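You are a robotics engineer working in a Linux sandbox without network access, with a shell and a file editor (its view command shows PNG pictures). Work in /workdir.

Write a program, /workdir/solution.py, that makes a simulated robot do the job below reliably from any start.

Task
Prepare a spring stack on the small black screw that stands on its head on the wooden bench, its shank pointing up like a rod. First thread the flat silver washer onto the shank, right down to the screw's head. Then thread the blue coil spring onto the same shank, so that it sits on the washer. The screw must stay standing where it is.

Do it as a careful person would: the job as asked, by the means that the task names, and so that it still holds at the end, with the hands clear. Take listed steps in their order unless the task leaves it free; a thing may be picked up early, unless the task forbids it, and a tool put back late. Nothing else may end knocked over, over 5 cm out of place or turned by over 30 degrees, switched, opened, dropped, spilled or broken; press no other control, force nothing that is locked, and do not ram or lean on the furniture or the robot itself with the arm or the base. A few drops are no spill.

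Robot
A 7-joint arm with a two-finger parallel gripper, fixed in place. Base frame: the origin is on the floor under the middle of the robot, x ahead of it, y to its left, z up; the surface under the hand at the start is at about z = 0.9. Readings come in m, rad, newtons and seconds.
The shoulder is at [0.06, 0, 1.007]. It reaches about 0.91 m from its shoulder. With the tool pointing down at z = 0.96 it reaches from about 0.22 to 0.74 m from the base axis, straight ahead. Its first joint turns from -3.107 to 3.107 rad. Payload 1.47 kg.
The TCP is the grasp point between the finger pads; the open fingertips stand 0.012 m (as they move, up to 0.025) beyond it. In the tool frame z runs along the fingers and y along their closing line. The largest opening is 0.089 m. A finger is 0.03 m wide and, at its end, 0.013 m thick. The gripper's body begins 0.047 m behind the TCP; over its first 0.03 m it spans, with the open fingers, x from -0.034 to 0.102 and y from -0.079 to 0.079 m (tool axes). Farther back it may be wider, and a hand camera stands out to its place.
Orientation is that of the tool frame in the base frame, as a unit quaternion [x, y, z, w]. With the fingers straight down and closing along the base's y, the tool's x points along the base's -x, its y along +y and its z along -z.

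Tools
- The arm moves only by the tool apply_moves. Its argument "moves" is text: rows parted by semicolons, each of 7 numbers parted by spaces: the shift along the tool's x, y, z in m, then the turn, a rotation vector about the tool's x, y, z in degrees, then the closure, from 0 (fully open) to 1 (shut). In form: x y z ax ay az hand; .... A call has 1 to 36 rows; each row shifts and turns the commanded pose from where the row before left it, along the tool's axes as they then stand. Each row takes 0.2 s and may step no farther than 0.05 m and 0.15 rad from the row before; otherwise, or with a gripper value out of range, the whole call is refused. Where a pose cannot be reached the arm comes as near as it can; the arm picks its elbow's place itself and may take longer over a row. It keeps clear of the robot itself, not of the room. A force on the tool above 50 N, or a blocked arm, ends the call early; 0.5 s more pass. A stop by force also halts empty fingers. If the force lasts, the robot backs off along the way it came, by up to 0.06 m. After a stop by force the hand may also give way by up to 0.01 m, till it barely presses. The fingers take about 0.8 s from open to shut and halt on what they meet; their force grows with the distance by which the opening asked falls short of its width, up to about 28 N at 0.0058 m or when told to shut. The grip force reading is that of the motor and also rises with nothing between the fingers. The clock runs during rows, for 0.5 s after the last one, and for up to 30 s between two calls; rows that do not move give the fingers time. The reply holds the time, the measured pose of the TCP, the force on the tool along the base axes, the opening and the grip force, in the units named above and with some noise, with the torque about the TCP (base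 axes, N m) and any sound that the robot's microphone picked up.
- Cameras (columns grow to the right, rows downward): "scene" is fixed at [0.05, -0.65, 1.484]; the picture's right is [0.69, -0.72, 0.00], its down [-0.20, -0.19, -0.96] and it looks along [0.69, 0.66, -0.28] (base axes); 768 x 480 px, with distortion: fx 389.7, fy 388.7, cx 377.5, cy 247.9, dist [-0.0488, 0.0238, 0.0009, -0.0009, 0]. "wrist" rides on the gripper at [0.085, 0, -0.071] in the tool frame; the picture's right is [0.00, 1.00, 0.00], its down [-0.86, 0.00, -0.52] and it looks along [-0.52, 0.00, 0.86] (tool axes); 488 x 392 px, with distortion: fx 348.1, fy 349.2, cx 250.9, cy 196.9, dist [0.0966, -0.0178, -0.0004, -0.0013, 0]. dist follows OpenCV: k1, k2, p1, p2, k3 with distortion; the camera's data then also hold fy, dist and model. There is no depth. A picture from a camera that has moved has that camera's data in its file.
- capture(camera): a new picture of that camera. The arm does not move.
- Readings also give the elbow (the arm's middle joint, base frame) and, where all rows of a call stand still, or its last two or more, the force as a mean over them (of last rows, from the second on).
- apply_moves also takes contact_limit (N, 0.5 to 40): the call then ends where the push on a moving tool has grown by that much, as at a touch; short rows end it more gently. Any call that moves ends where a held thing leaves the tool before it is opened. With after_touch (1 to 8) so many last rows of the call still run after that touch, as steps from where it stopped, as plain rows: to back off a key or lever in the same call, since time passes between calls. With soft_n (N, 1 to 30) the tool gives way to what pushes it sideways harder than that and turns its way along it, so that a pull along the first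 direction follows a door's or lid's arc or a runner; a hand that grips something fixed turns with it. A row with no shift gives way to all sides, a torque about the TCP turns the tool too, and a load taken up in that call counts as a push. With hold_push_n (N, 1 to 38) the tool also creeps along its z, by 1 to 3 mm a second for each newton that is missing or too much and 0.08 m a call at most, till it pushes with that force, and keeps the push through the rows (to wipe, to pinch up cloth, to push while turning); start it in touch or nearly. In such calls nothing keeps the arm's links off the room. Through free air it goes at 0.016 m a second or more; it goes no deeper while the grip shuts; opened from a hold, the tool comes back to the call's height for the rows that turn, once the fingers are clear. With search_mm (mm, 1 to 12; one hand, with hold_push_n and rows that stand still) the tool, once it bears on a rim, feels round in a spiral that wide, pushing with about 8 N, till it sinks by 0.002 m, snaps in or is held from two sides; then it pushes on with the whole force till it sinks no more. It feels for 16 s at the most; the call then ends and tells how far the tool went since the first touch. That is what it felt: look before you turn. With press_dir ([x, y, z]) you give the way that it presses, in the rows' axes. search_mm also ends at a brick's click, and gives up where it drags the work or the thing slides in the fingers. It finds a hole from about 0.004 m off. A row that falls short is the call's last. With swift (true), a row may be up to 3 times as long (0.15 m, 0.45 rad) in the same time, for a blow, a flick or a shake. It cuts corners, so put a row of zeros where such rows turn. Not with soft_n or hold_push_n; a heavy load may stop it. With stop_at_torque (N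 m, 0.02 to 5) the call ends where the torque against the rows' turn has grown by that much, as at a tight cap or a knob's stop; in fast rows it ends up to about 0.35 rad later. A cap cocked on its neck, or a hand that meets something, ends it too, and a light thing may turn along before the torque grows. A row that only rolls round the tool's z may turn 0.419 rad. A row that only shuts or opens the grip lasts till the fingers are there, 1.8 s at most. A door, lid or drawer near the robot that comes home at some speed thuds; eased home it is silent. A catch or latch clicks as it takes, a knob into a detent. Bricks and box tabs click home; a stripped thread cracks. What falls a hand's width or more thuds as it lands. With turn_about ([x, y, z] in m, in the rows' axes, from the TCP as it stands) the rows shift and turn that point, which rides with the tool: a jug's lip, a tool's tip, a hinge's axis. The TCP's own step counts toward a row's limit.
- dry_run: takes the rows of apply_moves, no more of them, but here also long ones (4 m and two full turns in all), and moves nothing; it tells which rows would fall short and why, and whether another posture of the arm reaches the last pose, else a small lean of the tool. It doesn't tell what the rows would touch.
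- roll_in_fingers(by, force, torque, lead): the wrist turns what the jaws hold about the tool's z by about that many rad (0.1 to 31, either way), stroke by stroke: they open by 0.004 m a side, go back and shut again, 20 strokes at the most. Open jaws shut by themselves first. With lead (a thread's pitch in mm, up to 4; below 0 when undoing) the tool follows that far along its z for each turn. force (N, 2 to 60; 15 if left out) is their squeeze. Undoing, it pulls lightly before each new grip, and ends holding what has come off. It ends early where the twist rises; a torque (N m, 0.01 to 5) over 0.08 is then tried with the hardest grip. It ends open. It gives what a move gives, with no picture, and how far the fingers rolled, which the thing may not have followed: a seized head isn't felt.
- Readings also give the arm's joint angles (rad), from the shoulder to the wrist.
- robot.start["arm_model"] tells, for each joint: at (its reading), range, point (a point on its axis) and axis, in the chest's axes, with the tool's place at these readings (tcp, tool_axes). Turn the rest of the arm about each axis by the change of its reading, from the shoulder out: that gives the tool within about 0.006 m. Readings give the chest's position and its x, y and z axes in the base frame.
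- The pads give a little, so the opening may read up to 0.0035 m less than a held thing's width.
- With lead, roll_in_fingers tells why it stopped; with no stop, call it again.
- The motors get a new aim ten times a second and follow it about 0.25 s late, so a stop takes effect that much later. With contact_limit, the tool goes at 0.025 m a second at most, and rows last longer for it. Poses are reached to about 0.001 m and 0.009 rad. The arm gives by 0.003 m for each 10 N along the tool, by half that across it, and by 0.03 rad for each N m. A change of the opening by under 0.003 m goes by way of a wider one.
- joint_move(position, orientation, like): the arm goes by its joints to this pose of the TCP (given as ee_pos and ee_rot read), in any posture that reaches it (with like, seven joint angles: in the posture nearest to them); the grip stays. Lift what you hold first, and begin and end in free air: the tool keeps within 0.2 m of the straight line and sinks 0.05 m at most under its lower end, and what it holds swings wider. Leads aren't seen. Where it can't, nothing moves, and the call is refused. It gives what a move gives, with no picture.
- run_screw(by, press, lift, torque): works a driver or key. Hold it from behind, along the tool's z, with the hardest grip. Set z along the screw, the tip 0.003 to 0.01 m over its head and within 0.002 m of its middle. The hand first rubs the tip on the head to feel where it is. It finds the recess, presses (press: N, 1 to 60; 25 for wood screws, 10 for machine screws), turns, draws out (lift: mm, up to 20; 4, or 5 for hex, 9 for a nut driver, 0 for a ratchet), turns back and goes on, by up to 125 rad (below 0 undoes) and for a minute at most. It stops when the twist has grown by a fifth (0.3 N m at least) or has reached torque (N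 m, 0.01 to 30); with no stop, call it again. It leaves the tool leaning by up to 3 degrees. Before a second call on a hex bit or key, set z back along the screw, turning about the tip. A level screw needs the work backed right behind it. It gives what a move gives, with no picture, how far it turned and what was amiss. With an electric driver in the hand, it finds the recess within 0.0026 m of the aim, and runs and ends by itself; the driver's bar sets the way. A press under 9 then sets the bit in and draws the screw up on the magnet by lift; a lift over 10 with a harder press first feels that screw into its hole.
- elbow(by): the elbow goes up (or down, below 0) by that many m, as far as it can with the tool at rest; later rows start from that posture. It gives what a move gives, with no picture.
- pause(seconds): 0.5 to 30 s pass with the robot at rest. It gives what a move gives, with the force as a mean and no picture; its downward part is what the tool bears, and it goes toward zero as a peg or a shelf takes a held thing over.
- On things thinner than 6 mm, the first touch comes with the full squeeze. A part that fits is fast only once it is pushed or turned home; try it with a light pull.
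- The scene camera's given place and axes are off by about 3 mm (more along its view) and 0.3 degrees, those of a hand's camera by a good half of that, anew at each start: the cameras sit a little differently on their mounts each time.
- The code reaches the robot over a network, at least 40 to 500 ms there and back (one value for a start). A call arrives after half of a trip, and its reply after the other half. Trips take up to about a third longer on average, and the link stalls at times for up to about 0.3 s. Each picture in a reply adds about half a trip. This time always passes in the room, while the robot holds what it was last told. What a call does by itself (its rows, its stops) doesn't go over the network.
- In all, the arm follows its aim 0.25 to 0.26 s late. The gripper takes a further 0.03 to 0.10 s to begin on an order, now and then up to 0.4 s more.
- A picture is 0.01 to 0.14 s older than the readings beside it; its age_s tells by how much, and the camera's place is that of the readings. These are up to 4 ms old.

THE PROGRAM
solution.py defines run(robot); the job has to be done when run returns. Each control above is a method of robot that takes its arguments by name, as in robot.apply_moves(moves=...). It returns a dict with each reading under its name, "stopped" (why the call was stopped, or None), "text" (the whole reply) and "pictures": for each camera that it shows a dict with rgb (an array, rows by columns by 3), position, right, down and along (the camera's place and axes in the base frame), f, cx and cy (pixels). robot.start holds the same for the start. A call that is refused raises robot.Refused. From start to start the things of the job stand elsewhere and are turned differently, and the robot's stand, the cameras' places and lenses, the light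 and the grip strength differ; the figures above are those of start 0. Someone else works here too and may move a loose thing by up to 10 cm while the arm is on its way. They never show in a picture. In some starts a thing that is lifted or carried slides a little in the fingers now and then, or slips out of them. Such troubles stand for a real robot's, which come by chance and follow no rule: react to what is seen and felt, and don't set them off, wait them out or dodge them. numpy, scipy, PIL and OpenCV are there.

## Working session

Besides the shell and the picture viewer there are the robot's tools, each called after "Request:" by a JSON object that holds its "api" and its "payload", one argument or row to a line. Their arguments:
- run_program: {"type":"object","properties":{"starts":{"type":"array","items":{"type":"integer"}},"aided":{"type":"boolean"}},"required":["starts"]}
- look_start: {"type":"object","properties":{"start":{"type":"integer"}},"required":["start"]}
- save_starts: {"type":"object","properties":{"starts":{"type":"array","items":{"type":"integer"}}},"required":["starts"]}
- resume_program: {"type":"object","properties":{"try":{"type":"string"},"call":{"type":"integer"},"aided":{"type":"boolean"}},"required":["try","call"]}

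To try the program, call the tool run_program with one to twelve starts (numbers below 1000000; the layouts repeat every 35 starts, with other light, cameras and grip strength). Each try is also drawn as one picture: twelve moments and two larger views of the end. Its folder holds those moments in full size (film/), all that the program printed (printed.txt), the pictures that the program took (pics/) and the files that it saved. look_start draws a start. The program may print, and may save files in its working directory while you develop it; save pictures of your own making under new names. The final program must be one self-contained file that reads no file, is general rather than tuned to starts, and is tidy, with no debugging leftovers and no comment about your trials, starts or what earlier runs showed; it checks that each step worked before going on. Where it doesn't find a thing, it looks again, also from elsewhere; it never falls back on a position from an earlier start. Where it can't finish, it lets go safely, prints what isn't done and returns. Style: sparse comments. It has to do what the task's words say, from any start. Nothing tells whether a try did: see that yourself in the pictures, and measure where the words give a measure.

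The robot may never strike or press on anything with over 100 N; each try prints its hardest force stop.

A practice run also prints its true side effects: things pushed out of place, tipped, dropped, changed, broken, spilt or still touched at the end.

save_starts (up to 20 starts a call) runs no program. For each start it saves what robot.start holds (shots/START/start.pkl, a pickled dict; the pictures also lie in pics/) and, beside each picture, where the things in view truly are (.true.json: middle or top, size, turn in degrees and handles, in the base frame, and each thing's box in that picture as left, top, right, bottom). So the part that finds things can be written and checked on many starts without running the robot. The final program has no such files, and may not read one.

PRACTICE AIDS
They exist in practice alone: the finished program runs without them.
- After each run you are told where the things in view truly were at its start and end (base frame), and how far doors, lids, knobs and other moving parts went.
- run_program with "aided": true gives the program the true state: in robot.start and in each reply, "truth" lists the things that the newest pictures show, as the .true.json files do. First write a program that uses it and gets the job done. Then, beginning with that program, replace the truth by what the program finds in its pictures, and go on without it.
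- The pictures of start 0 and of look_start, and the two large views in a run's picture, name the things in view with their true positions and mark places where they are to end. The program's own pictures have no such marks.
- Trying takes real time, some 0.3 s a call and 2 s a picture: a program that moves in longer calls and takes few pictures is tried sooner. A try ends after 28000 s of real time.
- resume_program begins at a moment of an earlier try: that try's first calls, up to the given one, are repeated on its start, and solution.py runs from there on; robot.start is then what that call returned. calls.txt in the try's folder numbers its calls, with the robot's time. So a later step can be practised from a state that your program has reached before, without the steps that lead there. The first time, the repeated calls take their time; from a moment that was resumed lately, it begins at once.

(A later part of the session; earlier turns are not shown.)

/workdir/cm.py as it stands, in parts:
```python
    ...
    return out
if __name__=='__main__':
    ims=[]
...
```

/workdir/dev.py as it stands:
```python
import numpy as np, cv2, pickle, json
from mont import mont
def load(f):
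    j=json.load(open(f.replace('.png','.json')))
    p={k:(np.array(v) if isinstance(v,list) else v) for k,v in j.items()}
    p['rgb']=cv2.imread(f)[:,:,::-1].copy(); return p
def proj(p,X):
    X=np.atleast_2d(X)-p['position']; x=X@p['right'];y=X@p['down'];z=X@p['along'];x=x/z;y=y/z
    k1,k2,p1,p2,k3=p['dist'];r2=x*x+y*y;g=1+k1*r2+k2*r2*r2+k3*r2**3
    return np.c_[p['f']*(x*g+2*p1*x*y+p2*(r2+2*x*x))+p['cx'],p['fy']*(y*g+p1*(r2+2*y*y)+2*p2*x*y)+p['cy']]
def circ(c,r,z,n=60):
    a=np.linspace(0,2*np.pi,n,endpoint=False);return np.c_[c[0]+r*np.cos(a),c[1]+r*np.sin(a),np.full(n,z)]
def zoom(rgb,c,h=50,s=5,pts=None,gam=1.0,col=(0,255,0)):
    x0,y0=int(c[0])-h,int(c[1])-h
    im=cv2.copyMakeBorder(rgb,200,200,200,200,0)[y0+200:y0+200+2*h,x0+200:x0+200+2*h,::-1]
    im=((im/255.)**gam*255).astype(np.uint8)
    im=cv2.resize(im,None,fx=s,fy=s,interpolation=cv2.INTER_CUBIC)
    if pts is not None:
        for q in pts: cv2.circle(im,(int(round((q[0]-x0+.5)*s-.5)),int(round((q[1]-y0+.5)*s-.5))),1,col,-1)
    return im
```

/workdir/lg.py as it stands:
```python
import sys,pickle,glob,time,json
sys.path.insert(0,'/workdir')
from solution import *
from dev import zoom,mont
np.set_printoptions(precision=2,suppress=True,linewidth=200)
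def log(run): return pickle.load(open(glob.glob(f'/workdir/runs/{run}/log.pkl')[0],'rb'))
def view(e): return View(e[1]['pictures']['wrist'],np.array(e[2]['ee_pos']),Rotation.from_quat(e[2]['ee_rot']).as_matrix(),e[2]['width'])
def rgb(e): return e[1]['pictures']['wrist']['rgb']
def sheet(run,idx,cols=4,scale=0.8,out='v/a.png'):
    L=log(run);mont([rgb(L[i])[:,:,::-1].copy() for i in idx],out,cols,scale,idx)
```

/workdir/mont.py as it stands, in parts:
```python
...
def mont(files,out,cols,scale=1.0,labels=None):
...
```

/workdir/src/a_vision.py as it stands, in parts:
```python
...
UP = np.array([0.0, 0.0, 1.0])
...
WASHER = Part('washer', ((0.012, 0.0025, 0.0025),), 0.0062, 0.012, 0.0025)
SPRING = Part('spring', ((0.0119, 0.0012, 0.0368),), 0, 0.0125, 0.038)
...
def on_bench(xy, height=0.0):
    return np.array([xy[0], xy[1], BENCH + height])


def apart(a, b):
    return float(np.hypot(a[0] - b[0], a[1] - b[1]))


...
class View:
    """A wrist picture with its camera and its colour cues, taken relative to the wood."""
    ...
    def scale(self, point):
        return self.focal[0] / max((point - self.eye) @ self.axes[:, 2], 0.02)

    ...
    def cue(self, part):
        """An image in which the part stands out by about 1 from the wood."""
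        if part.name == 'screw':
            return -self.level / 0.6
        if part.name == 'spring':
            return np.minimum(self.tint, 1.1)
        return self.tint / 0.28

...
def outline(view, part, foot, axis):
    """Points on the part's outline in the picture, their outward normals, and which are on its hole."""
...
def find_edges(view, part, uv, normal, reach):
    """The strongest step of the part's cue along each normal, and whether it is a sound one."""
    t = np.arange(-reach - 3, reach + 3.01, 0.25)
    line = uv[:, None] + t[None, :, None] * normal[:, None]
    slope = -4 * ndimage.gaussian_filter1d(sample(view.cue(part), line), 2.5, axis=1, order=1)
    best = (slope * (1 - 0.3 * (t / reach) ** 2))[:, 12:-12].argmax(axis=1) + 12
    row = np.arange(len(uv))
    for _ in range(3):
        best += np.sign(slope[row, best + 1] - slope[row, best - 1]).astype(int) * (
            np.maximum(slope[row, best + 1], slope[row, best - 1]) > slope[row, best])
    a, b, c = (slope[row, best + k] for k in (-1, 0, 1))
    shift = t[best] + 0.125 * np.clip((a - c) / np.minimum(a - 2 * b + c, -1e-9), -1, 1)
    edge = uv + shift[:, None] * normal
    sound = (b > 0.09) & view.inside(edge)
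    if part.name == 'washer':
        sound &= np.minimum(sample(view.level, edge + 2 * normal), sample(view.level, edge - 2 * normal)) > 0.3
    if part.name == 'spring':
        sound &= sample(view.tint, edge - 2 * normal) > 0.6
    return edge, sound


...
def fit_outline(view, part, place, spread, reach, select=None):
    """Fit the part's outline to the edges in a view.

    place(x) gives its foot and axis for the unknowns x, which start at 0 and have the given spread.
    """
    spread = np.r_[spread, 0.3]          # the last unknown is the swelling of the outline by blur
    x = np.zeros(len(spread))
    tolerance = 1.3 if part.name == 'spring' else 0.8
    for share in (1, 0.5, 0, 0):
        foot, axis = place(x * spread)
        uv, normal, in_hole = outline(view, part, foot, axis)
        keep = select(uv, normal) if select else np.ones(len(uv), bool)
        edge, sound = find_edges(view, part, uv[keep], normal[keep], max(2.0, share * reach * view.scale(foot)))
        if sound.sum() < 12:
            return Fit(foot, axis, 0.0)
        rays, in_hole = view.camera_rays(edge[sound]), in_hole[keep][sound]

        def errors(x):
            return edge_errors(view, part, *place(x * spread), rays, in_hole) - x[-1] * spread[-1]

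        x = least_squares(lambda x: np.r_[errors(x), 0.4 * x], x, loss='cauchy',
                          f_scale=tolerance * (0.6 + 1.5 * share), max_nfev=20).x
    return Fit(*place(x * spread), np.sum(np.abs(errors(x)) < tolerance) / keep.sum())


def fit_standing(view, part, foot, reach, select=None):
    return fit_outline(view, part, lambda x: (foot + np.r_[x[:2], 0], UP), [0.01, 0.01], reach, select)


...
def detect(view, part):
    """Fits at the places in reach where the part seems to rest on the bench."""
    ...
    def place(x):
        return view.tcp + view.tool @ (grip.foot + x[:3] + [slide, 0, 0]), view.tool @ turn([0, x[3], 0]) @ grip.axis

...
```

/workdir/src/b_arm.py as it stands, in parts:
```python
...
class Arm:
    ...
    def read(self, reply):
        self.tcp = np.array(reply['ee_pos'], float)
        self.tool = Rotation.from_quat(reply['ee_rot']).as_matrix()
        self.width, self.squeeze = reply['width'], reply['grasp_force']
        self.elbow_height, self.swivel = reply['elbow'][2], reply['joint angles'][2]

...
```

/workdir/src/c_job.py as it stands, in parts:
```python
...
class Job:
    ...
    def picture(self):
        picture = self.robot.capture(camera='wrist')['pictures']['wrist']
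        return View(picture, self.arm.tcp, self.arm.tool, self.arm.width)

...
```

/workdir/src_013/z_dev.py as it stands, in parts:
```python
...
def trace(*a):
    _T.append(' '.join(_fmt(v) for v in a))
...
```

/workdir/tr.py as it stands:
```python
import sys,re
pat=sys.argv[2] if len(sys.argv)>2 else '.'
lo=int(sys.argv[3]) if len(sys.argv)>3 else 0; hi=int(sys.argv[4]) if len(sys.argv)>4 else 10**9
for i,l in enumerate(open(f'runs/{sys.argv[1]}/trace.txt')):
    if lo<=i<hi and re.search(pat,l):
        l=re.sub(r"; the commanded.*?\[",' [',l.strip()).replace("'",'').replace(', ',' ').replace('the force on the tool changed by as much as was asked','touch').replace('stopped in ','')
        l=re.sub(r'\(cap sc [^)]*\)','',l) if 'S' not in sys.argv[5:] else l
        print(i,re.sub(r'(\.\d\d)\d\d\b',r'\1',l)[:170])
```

Request:
{"api": "run_program", "payload": {
  "starts": [28,30,5,6,8,10,13,17,18,20,21,22],
  "aided": true
}}

```text
start 28: the program ran to its end; ended at 205 s after 108 calls; force stops 0; side effects: none; picture: runs/016_start28/film.png
truly, at the start (base frame, m): washer middle [0.576, 0.121, 0.901], turned 5.0 degrees; cap screw middle [0.58, -0.04, 0.915], turned 17.0 degrees; die spring middle [0.553, 0.003, 0.919], turned 50.0 degrees
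truly, at the end (base frame, m): washer middle [0.58, -0.04, 0.911], turned -11.0 degrees; cap screw middle [0.58, -0.04, 0.915], turned 17.0 degrees; die spring middle [0.581, -0.039, 0.931], turned 50.0 degrees; blue parts bin middle [0.659, -0.119, 0.93], turned -45.0 degrees; cracked rusty washer middle [0.67, -0.087, 0.905], turned -95.0 degrees; cracked rusty washer middle [0.65, -0.146, 0.905], turned 35.0 degrees; o-ring middle [0.68, 0.1, 0.902], turned -135.0 degrees; left finishing bench drawer middle [0.612, 0.087, 0.778], slid to 0.0 (shut 0.0, open 0.415); green parts bin middle [0.786, -0.246, 0.93], turned -45.0 degrees; paint brush middle [0.885, -0.105, 0.908], turned -42.0 degrees
truly, parts that move: left finishing bench drawer slides from 0 (shut) to 415 (open) mm: 0 at the start, 0 to 0 on the way, 0 at the end
The washer and the spring are on the screw.
t 204.6 retries 2

start 30: the program ran to its end; ended at 169 s after 84 calls; force stops 0; side effects: none; picture: runs/016_start30/film.png
truly, at the start (base frame, m): washer middle [0.699, 0.219, 0.901], turned -146.0 degrees; cap screw middle [0.68, 0.033, 0.915], turned 77.0 degrees; die spring middle [0.497, 0.226, 0.919], turned -15.0 degrees; blue parts bin middle [0.746, -0.039, 0.93], turned -45.0 degrees; cracked rusty washer middle [0.737, -0.066, 0.905], turned 35.0 degrees; cracked rusty washer middle [0.757, -0.007, 0.905], turned -95.0 degrees
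truly, at the end (base frame, m): washer middle [0.68, 0.034, 0.911], turned -164.0 degrees; cap screw middle [0.68, 0.033, 0.915], turned 76.0 degrees; die spring middle [0.681, 0.033, 0.931], turned -27.0 degrees; blue parts bin middle [0.746, -0.039, 0.93], turned -45.0 degrees; cracked rusty washer middle [0.757, -0.007, 0.905], turned -95.0 degrees; o-ring middle [0.767, 0.18, 0.902], turned -135.0 degrees; green parts bin middle [0.873, -0.166, 0.93], turned -45.0 degrees; left finishing bench drawer middle [0.612, 0.158, 0.778], slid to 0.0 (shut 0.0, open 0.415); paint brush middle [0.972, -0.025, 0.908], turned -42.0 degrees; felt oil dauber middle [0.898, 0.347, 0.943], turned -135.0 degrees; felt oil pad middle [0.976, 0.269, 0.91], turned -135.0 degrees; inspection stamp middle [0.82, 0.424, 0.934], turned -45.0 degrees
truly, parts that move: left finishing bench drawer slides from 0 (shut) to 415 (open) mm: 0 at the start, 0 to 0 on the way, 0 at the end
The washer and the spring are on the screw.
t 168.9 retries 1

start 5: the program ran to its end; ended at 118 s after 63 calls; force stops 0; side effects: none; picture: runs/016_start5/film.png
truly, at the start (base frame, m): washer middle [0.6, 0.308, 0.901], turned -117.0 degrees; cap screw middle [0.69, 0.146, 0.915], turned 75.0 degrees; die spring middle [0.531, 0.216, 0.919], turned 73.0 degrees; red shop rag middle [0.354, 0.311, 0.903]
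truly, at the end (base frame, m): washer middle [0.692, 0.145, 0.911], turned -135.0 degrees; cap screw middle [0.691, 0.146, 0.915], turned 75.0 degrees; die spring middle [0.692, 0.147, 0.931], turned 64.0 degrees; o-ring middle [0.781, 0.202, 0.902], turned -135.0 degrees; cracked rusty washer middle [0.771, 0.014, 0.905], turned -95.0 degrees; blue parts bin middle [0.76, -0.018, 0.93], turned -45.0 degrees; cracked rusty washer middle [0.751, -0.044, 0.905], turned 35.0 degrees; felt oil dauber middle [0.898, 0.276, 0.943], turned -135.0 degrees; inspection stamp middle [0.82, 0.354, 0.934], turned -45.0 degrees; left finishing bench drawer middle [0.612, 0.088, 0.778], slid to 0.0 (shut 0.0, open 0.415); felt oil pad middle [0.976, 0.198, 0.91], turned -135.0 degrees; blue ink pad middle [0.735, 0.439, 0.906], turned -45.0 degrees; paint brush middle [0.986, -0.003, 0.908], turned -42.0 degrees; green parts bin middle [0.887, -0.145, 0.93], turned -45.0 degrees; red shop rag middle [0.354, 0.311, 0.903]
truly, parts that move: left finishing bench drawer slides from 0 (shut) to 415 (open) mm: 0 at the start, 0 to 0 on the way, 0 at the end
The washer and the spring are on the screw.
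t 118.1 retries 0

start 6: the program ran to its end; ended at 200 s after 111 calls; force stops 0; side effects: none; picture: runs/016_start6/film.png
truly, at the start (base frame, m): washer middle [0.551, 0.316, 0.901], turned 150.0 degrees; cap screw middle [0.564, 0.196, 0.915], turned 91.0 degrees; die spring middle [0.624, 0.238, 0.919], turned -150.0 degrees; red shop rag middle [0.318, 0.346, 0.903]
truly, at the end (base frame, m): cap screw middle [0.564, 0.196, 0.915], turned 91.0 degrees; die spring middle [0.564, 0.196, 0.931], turned -147.0 degrees; o-ring middle [0.742, 0.233, 0.902], turned -135.0 degrees; blue parts bin middle [0.721, 0.014, 0.93], turned -45.0 degrees; inspection stamp middle [0.785, 0.389, 0.934], turned -45.0 degrees; red shop rag middle [0.318, 0.346, 0.903]; blue ink pad middle [0.7, 0.474, 0.906], turned -45.0 degrees; felt oil dauber middle [0.863, 0.311, 0.943], turned -135.0 degrees; felt oil pad middle [0.94, 0.234, 0.91], turned -135.0 degrees; route card middle [0.544, 0.601, 0.901], turned -41.0 degrees
The washer and the spring are on the screw.
t 200.2 retries 2

start 8: the program ran to its end; ended at 150 s after 77 calls; force stops 0; side effects: none; picture: runs/016_start8/film.png
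truly, at the start (base frame, m): washer middle [0.614, 0.256, 0.901], turned -77.0 degrees; cap screw middle [0.619, 0.137, 0.915], turned 55.0 degrees; die spring middle [0.689, -0.022, 0.919], turned -27.0 degrees; red shop rag middle [0.389, 0.347, 0.903]
truly, at the end (base frame, m): washer middle [0.619, 0.138, 0.911], turned -79.0 degrees; cap screw middle [0.619, 0.137, 0.915], turned 55.0 degrees; die spring middle [0.619, 0.14, 0.931], turned -9.0 degrees; o-ring middle [0.837, 0.11, 0.902], turned -135.0 degrees; left finishing bench drawer middle [0.647, 0.123, 0.778], slid to 0.0 (shut 0.0, open 0.415); cracked rusty washer middle [0.827, -0.077, 0.905], turned -95.0 degrees; blue parts bin middle [0.816, -0.109, 0.93], turned -45.0 degrees; red shop rag middle [0.389, 0.347, 0.903]; inspection stamp middle [0.856, 0.389, 0.934], turned -45.0 degrees; felt oil dauber middle [0.933, 0.311, 0.943], turned -135.0 degrees; blue ink pad middle [0.771, 0.474, 0.906], turned -45.0 degrees; felt oil pad middle [1.011, 0.234, 0.91], turned -135.0 degrees
truly, parts that move: left finishing bench drawer slides from 0 (shut) to 415 (open) mm: 0 at the start, 0 to 0 on the way, 0 at the end
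The washer and the spring are on the screw.
t 150.2 retries 1

start 10: the program ran to its end; ended at 114 s after 59 calls; force stops 0; side effects: none; picture: runs/016_start10/film.png
truly, at the start (base frame, m): washer middle [0.469, 0.438, 0.901], turned -37.0 degrees; cap screw middle [0.497, 0.315, 0.915], turned -27.0 degrees; die spring middle [0.577, -0.069, 0.919], turned -137.0 degrees; blue parts bin middle [0.697, 0.061, 0.93], turned -45.0 degrees
truly, at the end (base frame, m): washer middle [0.497, 0.315, 0.911], turned -46.0 degrees; cap screw middle [0.497, 0.315, 0.915], turned -27.0 degrees; die spring middle [0.496, 0.315, 0.931], turned -92.0 degrees; red shop rag middle [0.283, 0.382, 0.903]; o-ring middle [0.718, 0.28, 0.902], turned -135.0 degrees; blue ink pad middle [0.665, 0.509, 0.906], turned -45.0 degrees; inspection stamp middle [0.749, 0.424, 0.934], turned -45.0 degrees; left finishing bench drawer middle [0.541, 0.158, 0.778], slid to 0.0 (shut 0.0, open 0.415); cracked rusty washer middle [0.708, 0.093, 0.905], turned -95.0 degrees; blue parts bin middle [0.697, 0.061, 0.93], turned -45.0 degrees; felt oil dauber middle [0.827, 0.347, 0.943], turned -135.0 degrees; route card middle [0.509, 0.636, 0.901], turned -41.0 degrees; felt oil pad middle [0.905, 0.269, 0.91], turned -135.0 degrees
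truly, parts that move: left finishing bench drawer slides from 0 (shut) to 415 (open) mm: 0 at the start, 0 to 0 on the way, 0 at the end
The washer and the spring are on the screw.
t 113.6 retries 0

start 13: the program ran to its end; ended at 113 s after 60 calls; force stops 0; side effects: none; picture: runs/016_start13/film.png
truly, at the start (base frame, m): washer middle [0.559, 0.473, 0.901], turned 146.0 degrees; cap screw middle [0.648, 0.273, 0.915], turned 130.0 degrees; die spring middle [0.588, 0.344, 0.919], turned 84.0 degrees; cracked rusty washer middle [0.718, 0.063, 0.905], turned 35.0 degrees; blue parts bin middle [0.726, 0.09, 0.93], turned -45.0 degrees
truly, at the end (base frame, m): washer middle [0.648, 0.273, 0.911], turned 128.0 degrees; cap screw middle [0.648, 0.273, 0.915], turned 129.0 degrees; die spring middle [0.648, 0.274, 0.931], turned 75.0 degrees; o-ring middle [0.747, 0.309, 0.902], turned -135.0 degrees; cracked rusty washer middle [0.737, 0.122, 0.905], turned -95.0 degrees; blue parts bin middle [0.726, 0.09, 0.93], turned -45.0 degrees; cracked rusty washer middle [0.718, 0.063, 0.905], turned 35.0 degrees; inspection stamp middle [0.785, 0.46, 0.934], turned -45.0 degrees; felt oil dauber middle [0.863, 0.382, 0.943], turned -135.0 degrees; blue ink pad middle [0.7, 0.545, 0.906], turned -45.0 degrees; felt oil pad middle [0.94, 0.304, 0.91], turned -135.0 degrees; red shop rag middle [0.318, 0.417, 0.903]; paint brush middle [0.952, 0.104, 0.908], turned -42.0 degrees; green parts bin middle [0.853, -0.037, 0.93], turned -45.0 degrees
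The washer and the spring are on the screw.
t 112.7 retries 0

start 17: the program ran to its end; ended at 112 s after 59 calls; force stops 0; side effects: none; picture: runs/016_start17/film.png
truly, at the start (base frame, m): washer middle [0.597, 0.321, 0.901], turned 16.0 degrees; cap screw middle [0.599, 0.148, 0.915], turned 95.0 degrees; die spring middle [0.491, 0.216, 0.919], turned 79.0 degrees; red shop rag middle [0.354, 0.382, 0.903]; blue parts bin middle [0.657, -0.05, 0.93], turned -45.0 degrees
truly, at the end (base frame, m): washer middle [0.599, 0.147, 0.911], turned -3.0 degrees; cap screw middle [0.599, 0.148, 0.915], turned 95.0 degrees; die spring middle [0.598, 0.148, 0.931], turned 71.0 degrees; o-ring middle [0.678, 0.169, 0.902], turned -135.0 degrees; cracked rusty washer middle [0.668, -0.018, 0.905], turned -95.0 degrees; blue parts bin middle [0.657, -0.05, 0.93], turned -45.0 degrees; cracked rusty washer middle [0.648, -0.077, 0.905], turned 35.0 degrees; red shop rag middle [0.354, 0.382, 0.903]; inspection stamp middle [0.82, 0.424, 0.934], turned -45.0 degrees; felt oil dauber middle [0.898, 0.347, 0.943], turned -135.0 degrees; green parts bin middle [0.784, -0.177, 0.93], turned -45.0 degrees; blue ink pad middle [0.735, 0.509, 0.906], turned -45.0 degrees; felt oil pad middle [0.976, 0.269, 0.91], turned -135.0 degrees
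The washer and the spring are on the screw.
t 111.9 retries 0

start 18: the program ran to its end; ended at 136 s after 81 calls; force stops 0; side effects: none; picture: runs/016_start18/film.png
truly, at the start (base frame, m): washer middle [0.629, 0.296, 0.901], turned 136.0 degrees; cap screw middle [0.593, 0.13, 0.915], turned -130.0 degrees; die spring middle [0.689, 0.147, 0.919], turned -38.0 degrees; blue parts bin middle [0.634, -0.002, 0.93], turned -45.0 degrees; cracked rusty washer middle [0.626, -0.029, 0.905], turned 35.0 degrees
truly, at the end (base frame, m): washer middle [0.593, 0.131, 0.911], turned 127.0 degrees; cap screw middle [0.593, 0.13, 0.915], turned -130.0 degrees; die spring middle [0.593, 0.13, 0.931], turned -19.0 degrees; cracked rusty washer middle [0.645, 0.03, 0.905], turned -95.0 degrees; o-ring middle [0.655, 0.217, 0.902], turned -135.0 degrees; blue parts bin middle [0.634, -0.002, 0.93], turned -45.0 degrees; cracked rusty washer middle [0.626, -0.029, 0.905], turned 35.0 degrees; felt oil dauber middle [0.792, 0.311, 0.943], turned -135.0 degrees; inspection stamp middle [0.714, 0.389, 0.934], turned -45.0 degrees; felt oil pad middle [0.87, 0.234, 0.91], turned -135.0 degrees; paint brush middle [0.861, 0.012, 0.908], turned -42.0 degrees; green parts bin middle [0.762, -0.129, 0.93], turned -45.0 degrees; blue ink pad middle [0.629, 0.474, 0.906], turned -45.0 degrees; steel cup middle [1.011, 0.12, 0.943], turned -135.0 degrees; red shop rag middle [0.247, 0.346, 0.903]
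The washer and the spring are on the screw.
t 135.6 retries 1

start 20: the program ran to its end; ended at 242 s after 129 calls; force stops 0; side effects: none; picture: runs/016_start20/film.png
truly, at the start (base frame, m): washer middle [0.488, 0.262, 0.901], turned -133.0 degrees; cap screw middle [0.525, 0.162, 0.915], turned 116.0 degrees; die spring middle [0.569, -0.041, 0.919], turned -147.0 degrees; red shop rag middle [0.318, 0.346, 0.903]
truly, at the end (base frame, m): washer middle [0.524, 0.162, 0.911], turned -143.0 degrees; cap screw middle [0.525, 0.162, 0.915], turned 116.0 degrees; die spring middle [0.524, 0.162, 0.931], turned -119.0 degrees; o-ring middle [0.721, 0.156, 0.902], turned -135.0 degrees; blue parts bin middle [0.699, -0.063, 0.93], turned -45.0 degrees; red shop rag middle [0.318, 0.346, 0.903]; cracked rusty washer middle [0.691, -0.09, 0.905], turned 35.0 degrees; felt oil dauber middle [0.863, 0.311, 0.943], turned -135.0 degrees
The washer and the spring are on the screw.
t 241.4 retries 2

start 21: the program ran to its end; ended at 355 s after 172 calls; force stops 0; side effects: none; picture: runs/016_start21/film.png
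truly, at the start (base frame, m): washer middle [0.629, 0.242, 0.901], turned 168.0 degrees; cap screw middle [0.585, 0.113, 0.915], turned -55.0 degrees; die spring middle [0.554, 0.214, 0.919], turned 116.0 degrees; red shop rag middle [0.354, 0.382, 0.903]
truly, at the end (base frame, m): washer middle [0.585, 0.113, 0.911], turned 156.0 degrees; cap screw middle [0.585, 0.113, 0.915], turned -55.0 degrees; die spring middle [0.585, 0.112, 0.931], turned 60.0 degrees; o-ring middle [0.702, 0.193, 0.902], turned -135.0 degrees; cracked rusty washer middle [0.692, 0.006, 0.905], turned -95.0 degrees; blue parts bin middle [0.681, -0.026, 0.93], turned -45.0 degrees; left finishing bench drawer middle [0.612, 0.158, 0.778], slid to 0.0 (shut 0.0, open 0.415); green parts bin middle [0.808, -0.153, 0.93], turned -45.0 degrees; paint brush middle [0.907, -0.012, 0.908], turned -42.0 degrees; red shop rag middle [0.354, 0.382, 0.903]; felt oil dauber middle [0.898, 0.347, 0.943], turned -135.0 degrees; inspection stamp middle [0.82, 0.424, 0.934], turned -45.0 degrees
truly, parts that move: left finishing bench drawer slides from 0 (shut) to 415 (open) mm: 0 at the start, 0 to 0 on the way, 0 at the end
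The washer and the spring are on the screw.
t 355.0 retries 5

start 22: the program ran to its end; ended at 128 s after 62 calls; force stops 0; side effects: none; picture: runs/016_start22/film.png
truly, at the start (base frame, m): washer middle [0.548, 0.34, 0.901], turned -8.0 degrees; cap screw middle [0.462, 0.208, 0.915], turned -31.0 degrees; die spring middle [0.334, 0.154, 0.919], turned -110.0 degrees; blue parts bin middle [0.609, -0.027, 0.93], turned -45.0 degrees; cracked rusty washer middle [0.6, -0.054, 0.905], turned 35.0 degrees; cracked rusty washer middle [0.619, 0.005, 0.905], turned -95.0 degrees
truly, at the end (base frame, m): washer middle [0.463, 0.207, 0.911], turned -16.0 degrees; cap screw middle [0.462, 0.208, 0.915], turned -31.0 degrees; die spring middle [0.461, 0.207, 0.931], turned -110.0 degrees; o-ring middle [0.63, 0.192, 0.902], turned -135.0 degrees; red shop rag middle [0.283, 0.382, 0.903]; cracked rusty washer middle [0.619, 0.005, 0.905], turned -95.0 degrees; left finishing bench drawer middle [0.541, 0.158, 0.778], slid to 0.0 (shut 0.0, open 0.415); blue parts bin middle [0.609, -0.027, 0.93], turned -45.0 degrees; cracked rusty washer middle [0.6, -0.054, 0.905], turned 35.0 degrees; inspection stamp middle [0.749, 0.424, 0.934], turned -45.0 degrees; blue ink pad middle [0.665, 0.509, 0.906], turned -45.0 degrees; felt oil dauber middle [0.827, 0.347, 0.943], turned -135.0 degrees
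truly, parts that move: left finishing bench drawer slides from 0 (shut) to 415 (open) mm: 0 at the start, 0 to 0 on the way, 0 at the end
The washer and the spring are on the screw.
t 127.5 retries 0
```

```bash
cd /workdir && for s in 28 30 6; do echo == $s; python tr.py 016_start$s '^(?!  pic|seated|off|carry|pick \S+ \S+ \S+ \S+ (0.[6-9]|1)|  STOP.*as much as)' | cut -c1-105; done
```

```text
== 28
4 located screw [579.4 -39.8 900.0] [0.0 0.0 1000.0] 1.00
6 located washer [575.7 120.8 900.0] [0.0 0.0 1000.0] 1.00
7 plan [6.31 0.0 -0.47 -0.7 0.0 0.0 6.3 -0.79 -0.71 0.0 0.0]
11 plan [0.05 0.0 2.51 -4.0 0.0 0.0 0.0 2.2 -4.01 0.0 0.0]
13 screw [578.9 -38.5 900.0] [-0.6 1.3 0.0] 1.00
19 grasp [575.1 120.7 925.2] 0.02 7.70
21 STOP call 33 row 7: the held thing left the tool [574.4 107.0 982.4] [1.4 -1.7 0.7] 0.02
22 retry washer [573.8 107.4 957.2]
25 located washer [575.2 122.3 900.0] [0.0 0.0 1000.0] 1.00
26 plan [0.11 0.0 -0.63 -0.86 0.0 0.0 0.0 -0.94 -0.87 0.0 0.0]
28 screw [579.8 -40.2 900.0] [0.9 -1.7 0.0] 1.00
30 pick washer [575.2 122.3 900.0] 0.00
31 retry washer [575.2 122.3 900.0]
34 located washer [534.3 60.4 900.0] [0.0 0.0 1000.0] 1.00
35 plan [0.31 0.0 -0.63 -0.76 0.0 0.0 0.3 -0.79 -0.71 0.0 0.0]
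37 screw [579.9 -40.1 900.0] [0.1 0.1 0.0] 1.00
43 grasp [536.5 60.5 925.2] 0.02 7.50
46 held [1.0 -0.3 25.2] 0.02 0.56
51 located spring [552.5 2.7 900.0] [0.0 0.0 1000.0] 1.00
52 plan [5.01 0.0 -0.63 -0.63 0.0 0.0 4.99 -0.63 -0.55 0.0 0.0]
56 plan [0.05 0.0 2.2 -4.09 0.0 0.0 0.0 2.2 -4.01 0.0 0.0]
58 screw [578.9 -38.6 900.0] [-1.0 1.5 0.0] 0.97
63 grasp [552.7 3.2 933.6] 0.02 9.90
67 match 0.91
70 seat [1.3 0.4 12.3] True
== 30
4 located screw [678.5 33.4 900.0] [0.0 0.0 1000.0] 1.00
6 located washer [697.1 219.5 900.0] [0.0 0.0 1000.0] 1.00
7 plan [12.5 0.0 -0.63 -0.96 0.0 0.0 12.48 -0.94 -1.0 0.0 0.0]
11 plan [0.15 0.0 -0.47 -0.8 0.0 0.0 0.0 -0.79 -0.84 0.0 0.0]
13 screw [678.9 32.8 900.0] [0.4 -0.7 0.0] 0.98
19 grasp [697.4 216.5 925.3] 0.02 7.80
22 held [0.1 -1.9 25.3] 0.03 0.59
25 seat [-0.2 0.3 29.0] True
27 held [0.3 -1.2 25.3] 0.06 0.61
30 seat [-0.1 0.1 9.6] True
34 located spring [495.4 226.2 900.0] [0.0 0.0 1000.0] 0.96
35 plan [0.03 0.0 -0.31 -0.79 0.0 0.0 0.0 -0.79 -0.84 0.0 0.0]
37 screw [679.0 32.8 900.0] [0.1 0.0 0.0] 1.00
39 pick spring [495.4 226.2 900.0] 0.00
40 retry spring [495.4 226.2 900.0]
43 located spring [462.4 169.4 900.0] [0.0 0.0 1000.0] 0.94
44 plan [0.1 0.0 2.67 -4.01 0.0 0.0 0.0 2.36 -3.98 0.0 0.0]
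46 screw [683.1 31.5 900.0] [4.1 -1.3 0.0] 0.88
51 grasp [467.6 168.9 934.8] 0.02 7.60
55 match 0.82
58 seat [0.5 0.1 12.4] True
== 6
4 located screw [563.0 195.1 900.0] [0.0 0.0 1000.0] 1.00
6 located washer [550.3 315.3 900.0] [0.0 0.0 1000.0] 1.00
7 plan [0.01 0.0 -1.73 -2.3 0.0 0.0 0.0 -1.88 -2.26 0.0 0.0]
9 screw [563.1 194.3 900.0] [0.2 -0.9 0.0] 1.00
15 grasp [550.8 315.9 925.2] 0.02 9.20
17 STOP call 27 row 9: the held thing left the tool [563.6 195.6 970.8] [-0.3 -0.3 -1.0] 0.02
24 retry washer [563.1 194.2 945.6]
27 located washer [557.3 234.5 900.0] [0.0 0.0 1000.0] 1.00
28 plan [0.64 0.51 2.2 -4.52 0.0 0.01 0.11 2.04 -4.61 0.0 0.0]
30 screw [561.8 196.4 900.0] [-1.3 2.1 0.0] 1.00
36 grasp [552.9 240.2 925.2] 0.02 9.70
39 held [6.4 1.3 25.2] 0.03 0.82
42 seat [-0.4 -0.4 10.2] True
46 located spring [623.4 237.9 900.0] [0.0 0.0 1000.0] 1.00
47 plan [0.0 0.0 2.04 -4.64 0.0 0.0 0.0 2.04 -4.61 0.0 0.0]
49 screw [562.4 195.8 900.0] [0.6 -0.6 0.0] 0.95
54 grasp [624.4 238.2 934.3] 0.02 12.50
57 STOP call 84 row 9: the held thing left the tool [588.9 214.2 994.9] [1.0 -0.1 1.8] 0.02
58 retry spring [587.9 213.8 960.6]
61 located spring [620.7 233.5 900.0] [0.0 0.0 1000.0] 1.00
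62 plan [0.02 0.0 2.98 -3.69 0.0 0.0 0.0 2.98 -3.67 0.0 0.0]
64 screw [562.1 195.1 900.0] [-0.3 -0.8 0.0] 0.93
69 grasp [619.9 233.0 934.0] 0.02 14.90
73 match 0.89
76 seat [0.1 0.2 12.6] True
```

```bash
cd /workdir && for s in 8 18 20 21; do echo == $s; python tr.py 016_start$s '^(?!  pic|seated|off|carry|plan|screw|pick \S+ \S+ \S+ \S+ (0.[6-9]|1)|  STOP.*as much as)' | cut -c1-105; done
```

```text
== 8
4 located screw [619.0 138.2 900.0] [0.0 0.0 1000.0] 1.00
6 located washer [613.4 256.9 900.0] [0.0 0.0 1000.0] 0.95
11 pick washer [613.4 256.9 900.0] 0.00
12 retry washer [613.4 256.9 900.0]
15 located washer [604.5 205.4 900.0] [0.0 0.0 1000.0] 0.93
24 grasp [605.2 205.8 925.3] 0.02 8.40
27 held [-0.1 0.8 25.3] 0.00 0.74
30 seat [-0.2 -0.0 10.0] True
34 located spring [690.6 -23.3 900.0] [0.0 0.0 1000.0] 1.00
42 grasp [690.9 -22.6 936.3] 0.02 7.20
46 match 0.36
49 seat [-0.1 0.1 16.0] True
== 18
4 located screw [595.5 130.4 900.0] [0.0 0.0 1000.0] 1.00
6 located washer [630.7 296.8 900.0] [0.0 0.0 1000.0] 1.00
13 pick washer [631.0 296.8 900.0] 0.00
14 retry washer [630.7 296.8 900.0]
17 located washer [579.4 244.6 900.0] [0.0 0.0 1000.0] 1.00
26 grasp [580.1 246.1 924.9] 0.02 6.90
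29 held [-1.1 2.2 24.9] 0.05 0.79
32 seat [0.9 0.1 29.7] True
34 held [-1.3 2.4 24.9] 0.05 0.83
37 seat [-0.4 0.5 10.1] True
41 located spring [691.1 146.6 900.0] [0.0 0.0 1000.0] 0.97
49 grasp [691.7 146.4 934.2] 0.02 5.60
53 match 0.69
56 seat [-0.0 1.0 12.4] True
== 20
4 located screw [524.6 162.9 900.0] [0.0 0.0 1000.0] 1.00
6 located washer [487.3 262.9 900.0] [0.0 0.0 1000.0] 0.97
15 grasp [489.7 263.0 925.1] 0.02 6.20
24 retry washer [526.9 162.0 943.8]
27 located washer [524.0 184.7 900.0] [0.0 0.0 1000.0] 0.94
36 grasp [525.0 184.9 925.1] 0.02 7.50
45 retry washer [526.3 161.4 945.0]
48 located washer [593.1 123.3 900.0] [0.0 0.0 1000.0] 1.00
57 grasp [594.1 123.1 925.3] 0.02 7.00
60 held [-2.0 2.0 25.3] 0.02 0.70
63 seat [-0.9 -0.0 9.5] True
67 located spring [569.8 -42.9 900.0] [0.0 0.0 1000.0] 0.73
75 grasp [568.5 -41.8 934.2] 0.02 7.60
79 match 0.54
82 seat [0.3 1.3 12.5] True
== 21
4 located screw [585.0 110.0 900.0] [0.0 0.0 1000.0] 1.00
6 located washer [629.5 239.3 900.0] [0.0 0.0 1000.0] 1.00
15 STOP call 24 row 4: the held thing left the tool [631.0 238.1 925.3] [0.4 0.6 1.3] 0.02
16 grasp [632.0 238.4 925.2] 0.02 8.10
18 STOP call 29 row 1: the held thing left the tool [587.3 109.1 981.7] [0.1 -0.1 -0.4] 0.02
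25 retry washer [585.7 110.3 956.5]
28 located washer [599.9 162.5 900.0] [0.0 0.0 1000.0] 1.00
33 pick washer [599.9 162.5 900.0] 0.00
34 retry washer [599.9 162.5 900.0]
37 located washer [669.0 232.4 900.0] [0.0 0.0 1000.0] 1.00
46 grasp [670.3 231.1 925.2] 0.02 10.60
49 held [-0.6 -1.4 25.2] 0.02 0.79
52 seat [0.6 0.7 9.9] True
56 located spring [552.7 211.7 900.0] [0.0 0.0 1000.0] 0.95
64 grasp [553.1 212.2 934.4] 0.02 12.10
67 STOP call 100 row 8: the held thing left the tool [554.8 203.6 991.7] [1.3 -3.3 0.2] 0.02
68 retry spring [553.9 202.5 957.3]
71 located spring [551.7 212.9 900.0] [0.0 0.0 1000.0] 0.93
79 grasp [552.1 212.5 934.6] 0.02 10.30
82 STOP call 119 row 11: the held thing left the tool [584.7 109.8 991.6] [0.9 -0.1 0.2] 0.02
89 retry spring [583.3 110.4 957.0]
92 located spring [600.2 164.7 900.0] [994.8 -101.6 0.0] 0.99
93 standup 1.21 -3.37 0.42 0 0.01
94 spot 0.32 [629.5 239.3 900.0] -3.62
95 grasp [609.0 165.5 932.4] 0.02 12.90
98 down [629.1 239.9 898.6]
99 retry spring [629.1 239.9 898.6]
102 located spring [629.0 239.0 900.0] [0.0 0.0 1000.0] 1.00
110 grasp [628.1 239.2 934.2] 0.02 12.70
114 match 0.81
117 seat [0.8 0.1 12.6] True
```

```bash
cd /workdir && cat > qs.py <<'E'
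import glob,re,sys,collections
D=collections.defaultdict(list)
for f in sorted(glob.glob(f'runs/{sys.argv[1]}_*/trace.txt')):
    for l in open(f):
        w=l.split()
        if w[0] in('located','pick','seated'): k=w[0]+' '+w[1]
        elif w[0] in('screw','held','match'): k=w[0]
        else: continue
        q=float(w[-1])
        if q>0.0: D[k].append((q,f.split('/')[1].replace('start','')))
for k,v in D.items(): v.sort(); print(k,len(v),'med %.2f'%v[len(v)//2][0],' '.join('%.2f(%s)'%x for x in v[:6]))
E
python qs.py '01[56]'; python tr.py 016_start20 'pic|located' 60 70 | cut -c1-100
```

```text
located screw 20 med 1.00 0.97(016_13) 0.99(015_16) 1.00(015_1) 1.00(015_14) 1.00(015_23) 1.00(015_27)
located washer 29 med 1.00 0.93(016_8) 0.95(015_7) 0.95(016_20) 0.95(016_22) 0.96(016_8) 0.97(016_20)
screw 54 med 1.00 0.84(015_23) 0.88(016_30) 0.91(015_28) 0.93(016_6) 0.93(015_23) 0.93(015_27)
pick washer 51 med 0.95 0.56(016_22) 0.67(016_8) 0.67(016_20) 0.70(016_22) 0.70(015_7) 0.74(015_7)
held 23 med 0.77 0.45(015_30) 0.46(015_30) 0.57(016_28) 0.59(015_28) 0.59(016_30) 0.61(016_30)
seated washer 20 med 0.94 0.81(016_5) 0.82(016_20) 0.86(016_22) 0.88(015_27) 0.90(016_17) 0.91(015_16)
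located spring 26 med 0.96 0.73(016_20) 0.82(016_10) 0.92(016_17) 0.92(015_16) 0.93(015_14) 0.94(016_21)
pick spring 46 med 0.91 0.71(016_22) 0.78(016_8) 0.79(015_14) 0.81(015_14) 0.82(016_10) 0.82(015_16)
match 20 med 0.75 0.36(016_8) 0.48(015_27) 0.55(016_20) 0.61(015_7) 0.64(016_5) 0.67(015_28)
seated spring 20 med 0.94 0.61(016_22) 0.77(016_30) 0.87(015_30) 0.88(015_14) 0.89(016_8) 0.90(015_23)
64 pic 27 call 103 t 186.90 [526.3 159.9 995.5] (washer [0.524 0.162 0.911] 0)  (die sp [0.569 -0.04
66 pic 28 call 106 t 191.00 [568.2 -43.4 1041.8] (washer [0.524 0.162 0.911] 0)  (die sp [0.569 -0.0
67 located spring [569.8 -42.9 900.0] [0.0 0.0 1000.0] 0.73
69 pic 29 call 109 t 202.10 [526.3 161.0 984.3] (washer [0.524 0.162 0.911] 0)  (die sp [0.569 -0.04
```

```bash
cd /workdir && python tr.py 016_start22 'pic|pick|seated' | cut -c1-60 | tail -14; python tr.py 016_start10 'pic|located spr' | cut -c1-60 | tail -8
```

```text
13 pick washer [548.7 339.5 900.0] 0.56
17 pic 8 call 29 t 57.60 [465.6 206.4 970.0] (washer [0.464 
22 pic 9 call 35 t 72.80 [464.9 207.1 994.5] (washer [0.463 
23 seated washer [-1.7 0.1 9.5] 0.85
24 pic 10 call 38 t 76.90 [331.7 154.7 1040.1] (washer [0.46
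27 pic 11 call 41 t 86.30 [463.6 207.4 984.4] (washer [0.463
30 pic 12 call 48 t 98.00 [333.9 155.4 992.1] (washer [0.463
31 pick spring [334.5 153.1 900.0] 0.82
32 pic 13 call 50 t 100.70 [334.4 154.4 972.7] (washer [0.46
33 pick spring [334.5 153.0 900.0] 0.70
35 pic 14 call 53 t 107.10 [334.9 154.2 933.6] (washer [0.46
37 pic 15 call 55 t 110.70 [462.9 207.1 990.6] (washer [0.46
42 pic 16 call 60 t 124.20 [462.8 207.5 995.8] (washer [0.46
43 seated spring [-0.2 -0.4 12.0] 0.61
27 pic 11 call 40 t 77.40 [494.4 315.0 984.3] (washer [0.497
29 pic 12 call 45 t 85.10 [576.8 -69.2 991.7] (washer [0.497
30 pick spring [576.0 -68.8 900.0] 0.83
31 pic 13 call 47 t 87.10 [576.7 -69.2 972.7] (washer [0.497
32 pick spring [575.5 -68.7 900.0] 0.81
34 pic 14 call 50 t 92.90 [575.3 -68.4 933.3] (washer [0.497
36 pic 15 call 52 t 98.10 [493.7 314.3 990.4] (washer [0.497
41 pic 16 call 57 t 110.70 [494.0 314.4 995.9] (washer [0.49
```

```bash
cd /workdir && cat > t12.py <<'E'
from lg import *
ims=[]
for run,i,part,z in (('016_start20',28,SPRING,0),('016_start22',13,SPRING,0),('016_start22',16,SPRING,0.012),('016_start22',7,WASHER,0),('016_start10',10,SPRING,0),('016_start8',7,WASHER,0)):
    e=log(run)[i];v=view(e)
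    t=[t for t in e[1]['truth'] if t['name'].endswith(part.name) and 'rusty' not in t['name']][0]
    f=fit_standing(v,part,on_bench(t['centre'],z),0.005);uv,n,_=outline(v,part,f.foot,UP);print(f.quality,(f.foot-t['centre'])[:2]*1e3)
    ed,so=find_edges(v,part,uv,n,2.0)
    im=zoom(rgb(e),uv.mean(0),64,3,uv[::2],0.8)
    c=np.clip((v.cue(part)+(0.3 if part is SPRING else 1))/(1.4 if part is SPRING else 3),0,1)
    im2=zoom(np.dstack([c*255]*3).astype(np.uint8),uv.mean(0),64,3,ed[so],1,(0,0,255))
    ims+=[im,im2]
mont(ims,'v/a.png',4,1,list(range(12)))
E
python t12.py
```

```text
0.7345132743362832 [ 0.8  -1.89]
0.7083333333333334 [ 0.52 -1.02]
0.6129032258064516 [ 1.23 -0.74]
0.5649717514124294 [ 0.66 -0.46]
0.8230088495575221 [-0.36 -0.26]
0.890625 [-0.86  1.47]
```

View /workdir/v/a.png

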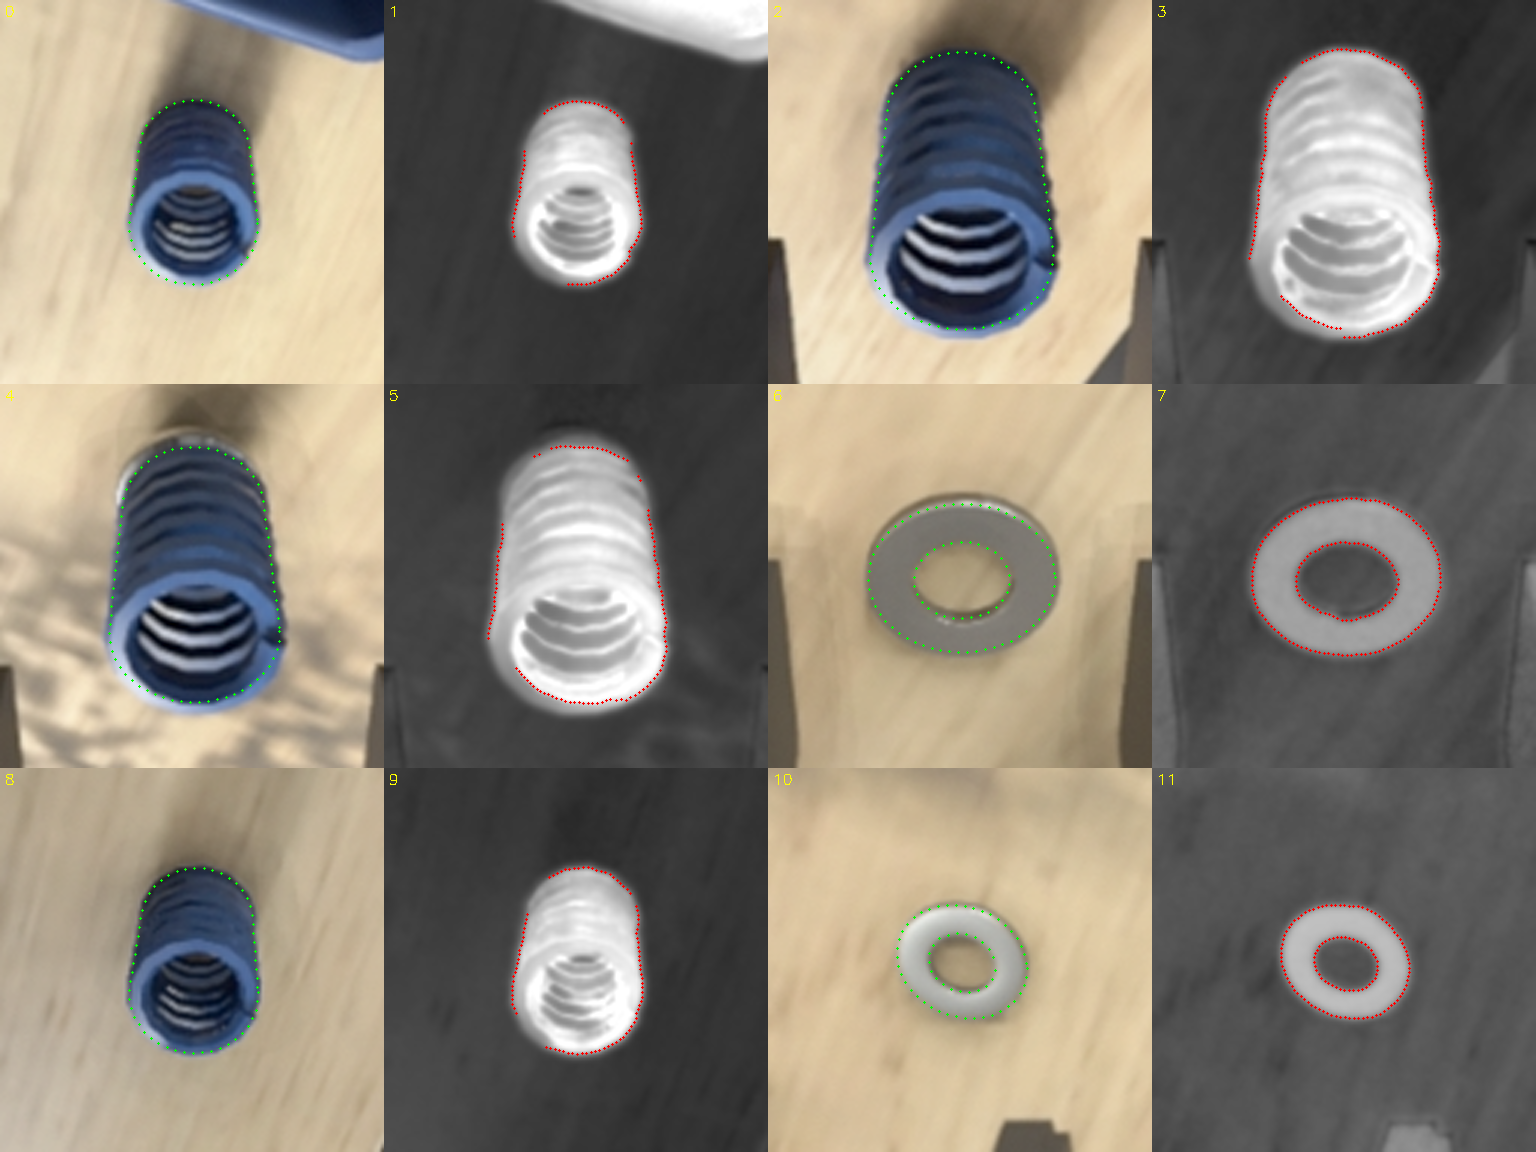

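```bash
cd /workdir && nproc && cat > bench.py <<'E'
import sys,pickle,glob,types,numpy as np
from multiprocessing import Pool
src=open('src/a_vision.py').read()+'\ndef trace(*a): pass\n'
VAR={'base':[],
 'A':[("np.minimum(self.tint, 1.1)","np.minimum(self.tint, 0.8)"),("normal) > 0.6\n    return edge","normal) > 0.45\n    return edge"),
      ("tolerance = 1.3 if part.name == 'spring' else 0.8","tolerance = (1.3 if part.name == 'spring' else 0.8) * max(1, view.scale(place(x)[0]) / 1800)")],
 'B':[("np.minimum(self.tint, 1.1)","np.minimum(self.tint, 0.65) * 1.3"),("normal) > 0.6\n    return edge","normal) > 0.4\n    return edge"),
      ("tolerance = 1.3 if part.name == 'spring' else 0.8","tolerance = (1.3 if part.name == 'spring' else 0.8) * max(1, view.scale(place(x)[0]) / 1800)")],
}
def mod(k):
    s=src
    for a,b in VAR[k]:
        assert a in s,a
        s=s.replace(a,b)
    m=types.ModuleType(k);exec(s,m.__dict__);return m
MODS={k:mod(k) for k in sys.argv[2:]}
def work(run):
    out=[]
    L=pickle.load(open(run+'/log.pkl','rb'))
    for i,e in enumerate(L):
        if e[2]['width']<0.03 or 'truth' not in e[1]: continue
        T={t['name']:t for t in e[1]['truth']}
        for k,m in MODS.items():
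            v=m.View(e[1]['pictures']['wrist'],np.array(e[2]['ee_pos']),m.Rotation.from_quat(e[2]['ee_rot']).as_matrix(),e[2]['width'])
            for part,name in ((m.WASHER,'washer'),(m.SPRING,'die spring'),(m.SCREW,'cap screw')):
                t=T.get(name);fs=m.detect(v,part)
                for f in fs:
                    if t is None or m.apart(f.foot,t['centre'])>0.02 or t['tilt']%180>30: out.append((k,name,'FP',f.quality,run[5:],i,f.foot[:2].round(3).tolist(),t and t['tilt']))
                if t is None or t['tilt']%180>5 or m.apart(v.tcp,t['centre'])>0.02 or v.tcp[2]>1.05: continue
                z=t['foot_top_z'][0]-0.9
                if z<0.003:
                    q=max([f.quality for f in fs if m.apart(f.foot,t['centre'])<0.008]+[0])
                    if v.tcp[2]>1.03: out.append((k,name,'far',q,run[5:],i))
                    elif name!='cap screw': out.append((k,name,'near',m.fit_standing(v,part,m.on_bench(t['centre'])+[.002,-.002,0],0.006).quality,run[5:],i))
                elif name=='die spring': out.append((k,name,'seat',m.fit_standing(v,part,m.on_bench(t['centre'],0.012)+[.002,-.002,0],0.005).quality,run[5:],i))
    return out
if __name__=='__main__':
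    with Pool() as p: R=sum(p.map(work,sorted(glob.glob(f'runs/{sys.argv[1]}_start*'))),[])
    for key in sorted({r[1:3] for r in R}):
        for k in MODS:
            v=sorted([r[3:] for r in R if r[0]==k and r[1:3]==key],key=lambda r:r[0],reverse=key[1]=='FP')
            if v: print(key,k,len(v),'med %.2f'%v[len(v)//2][0],' '.join('%.2f(%s:%d)'%(r[0],r[1].replace('_start','/'),r[2]) for r in v[:5]), [r[3:] for r in v[:3]] if key[1]=='FP' else '')
E
OMP_NUM_THREADS=1 timeout 570 python bench.py '01[3-6]' base A B
```

```text
2
```

```bash
cd /workdir && OMP_NUM_THREADS=1 OPENBLAS_NUM_THREADS=1 python - <<'E'
import sys,time
sys.argv=['x','016','base']
import bench
t=time.time(); r=bench.work('runs/016_start13'); print(time.time()-t,len(r))
E
sed -i 's/^import sys,pickle,glob,types,numpy as np/import sys,pickle,glob,types,numpy as np,cv2\ncv2.setNumThreads(0)/' bench.py; pkill -f bench.py; echo
```

```text
10.57144546508789 7
```

```bash
cd /workdir && OMP_NUM_THREADS=1 OPENBLAS_NUM_THREADS=1 python bench.py '01[3-6]' base A B > bench1.txt 2>&1; cat bench1.txt
```

```text
Still running in the background as job /tmp/bash_jobs.1000/f4a11bd288b0 (pid 4845).
```

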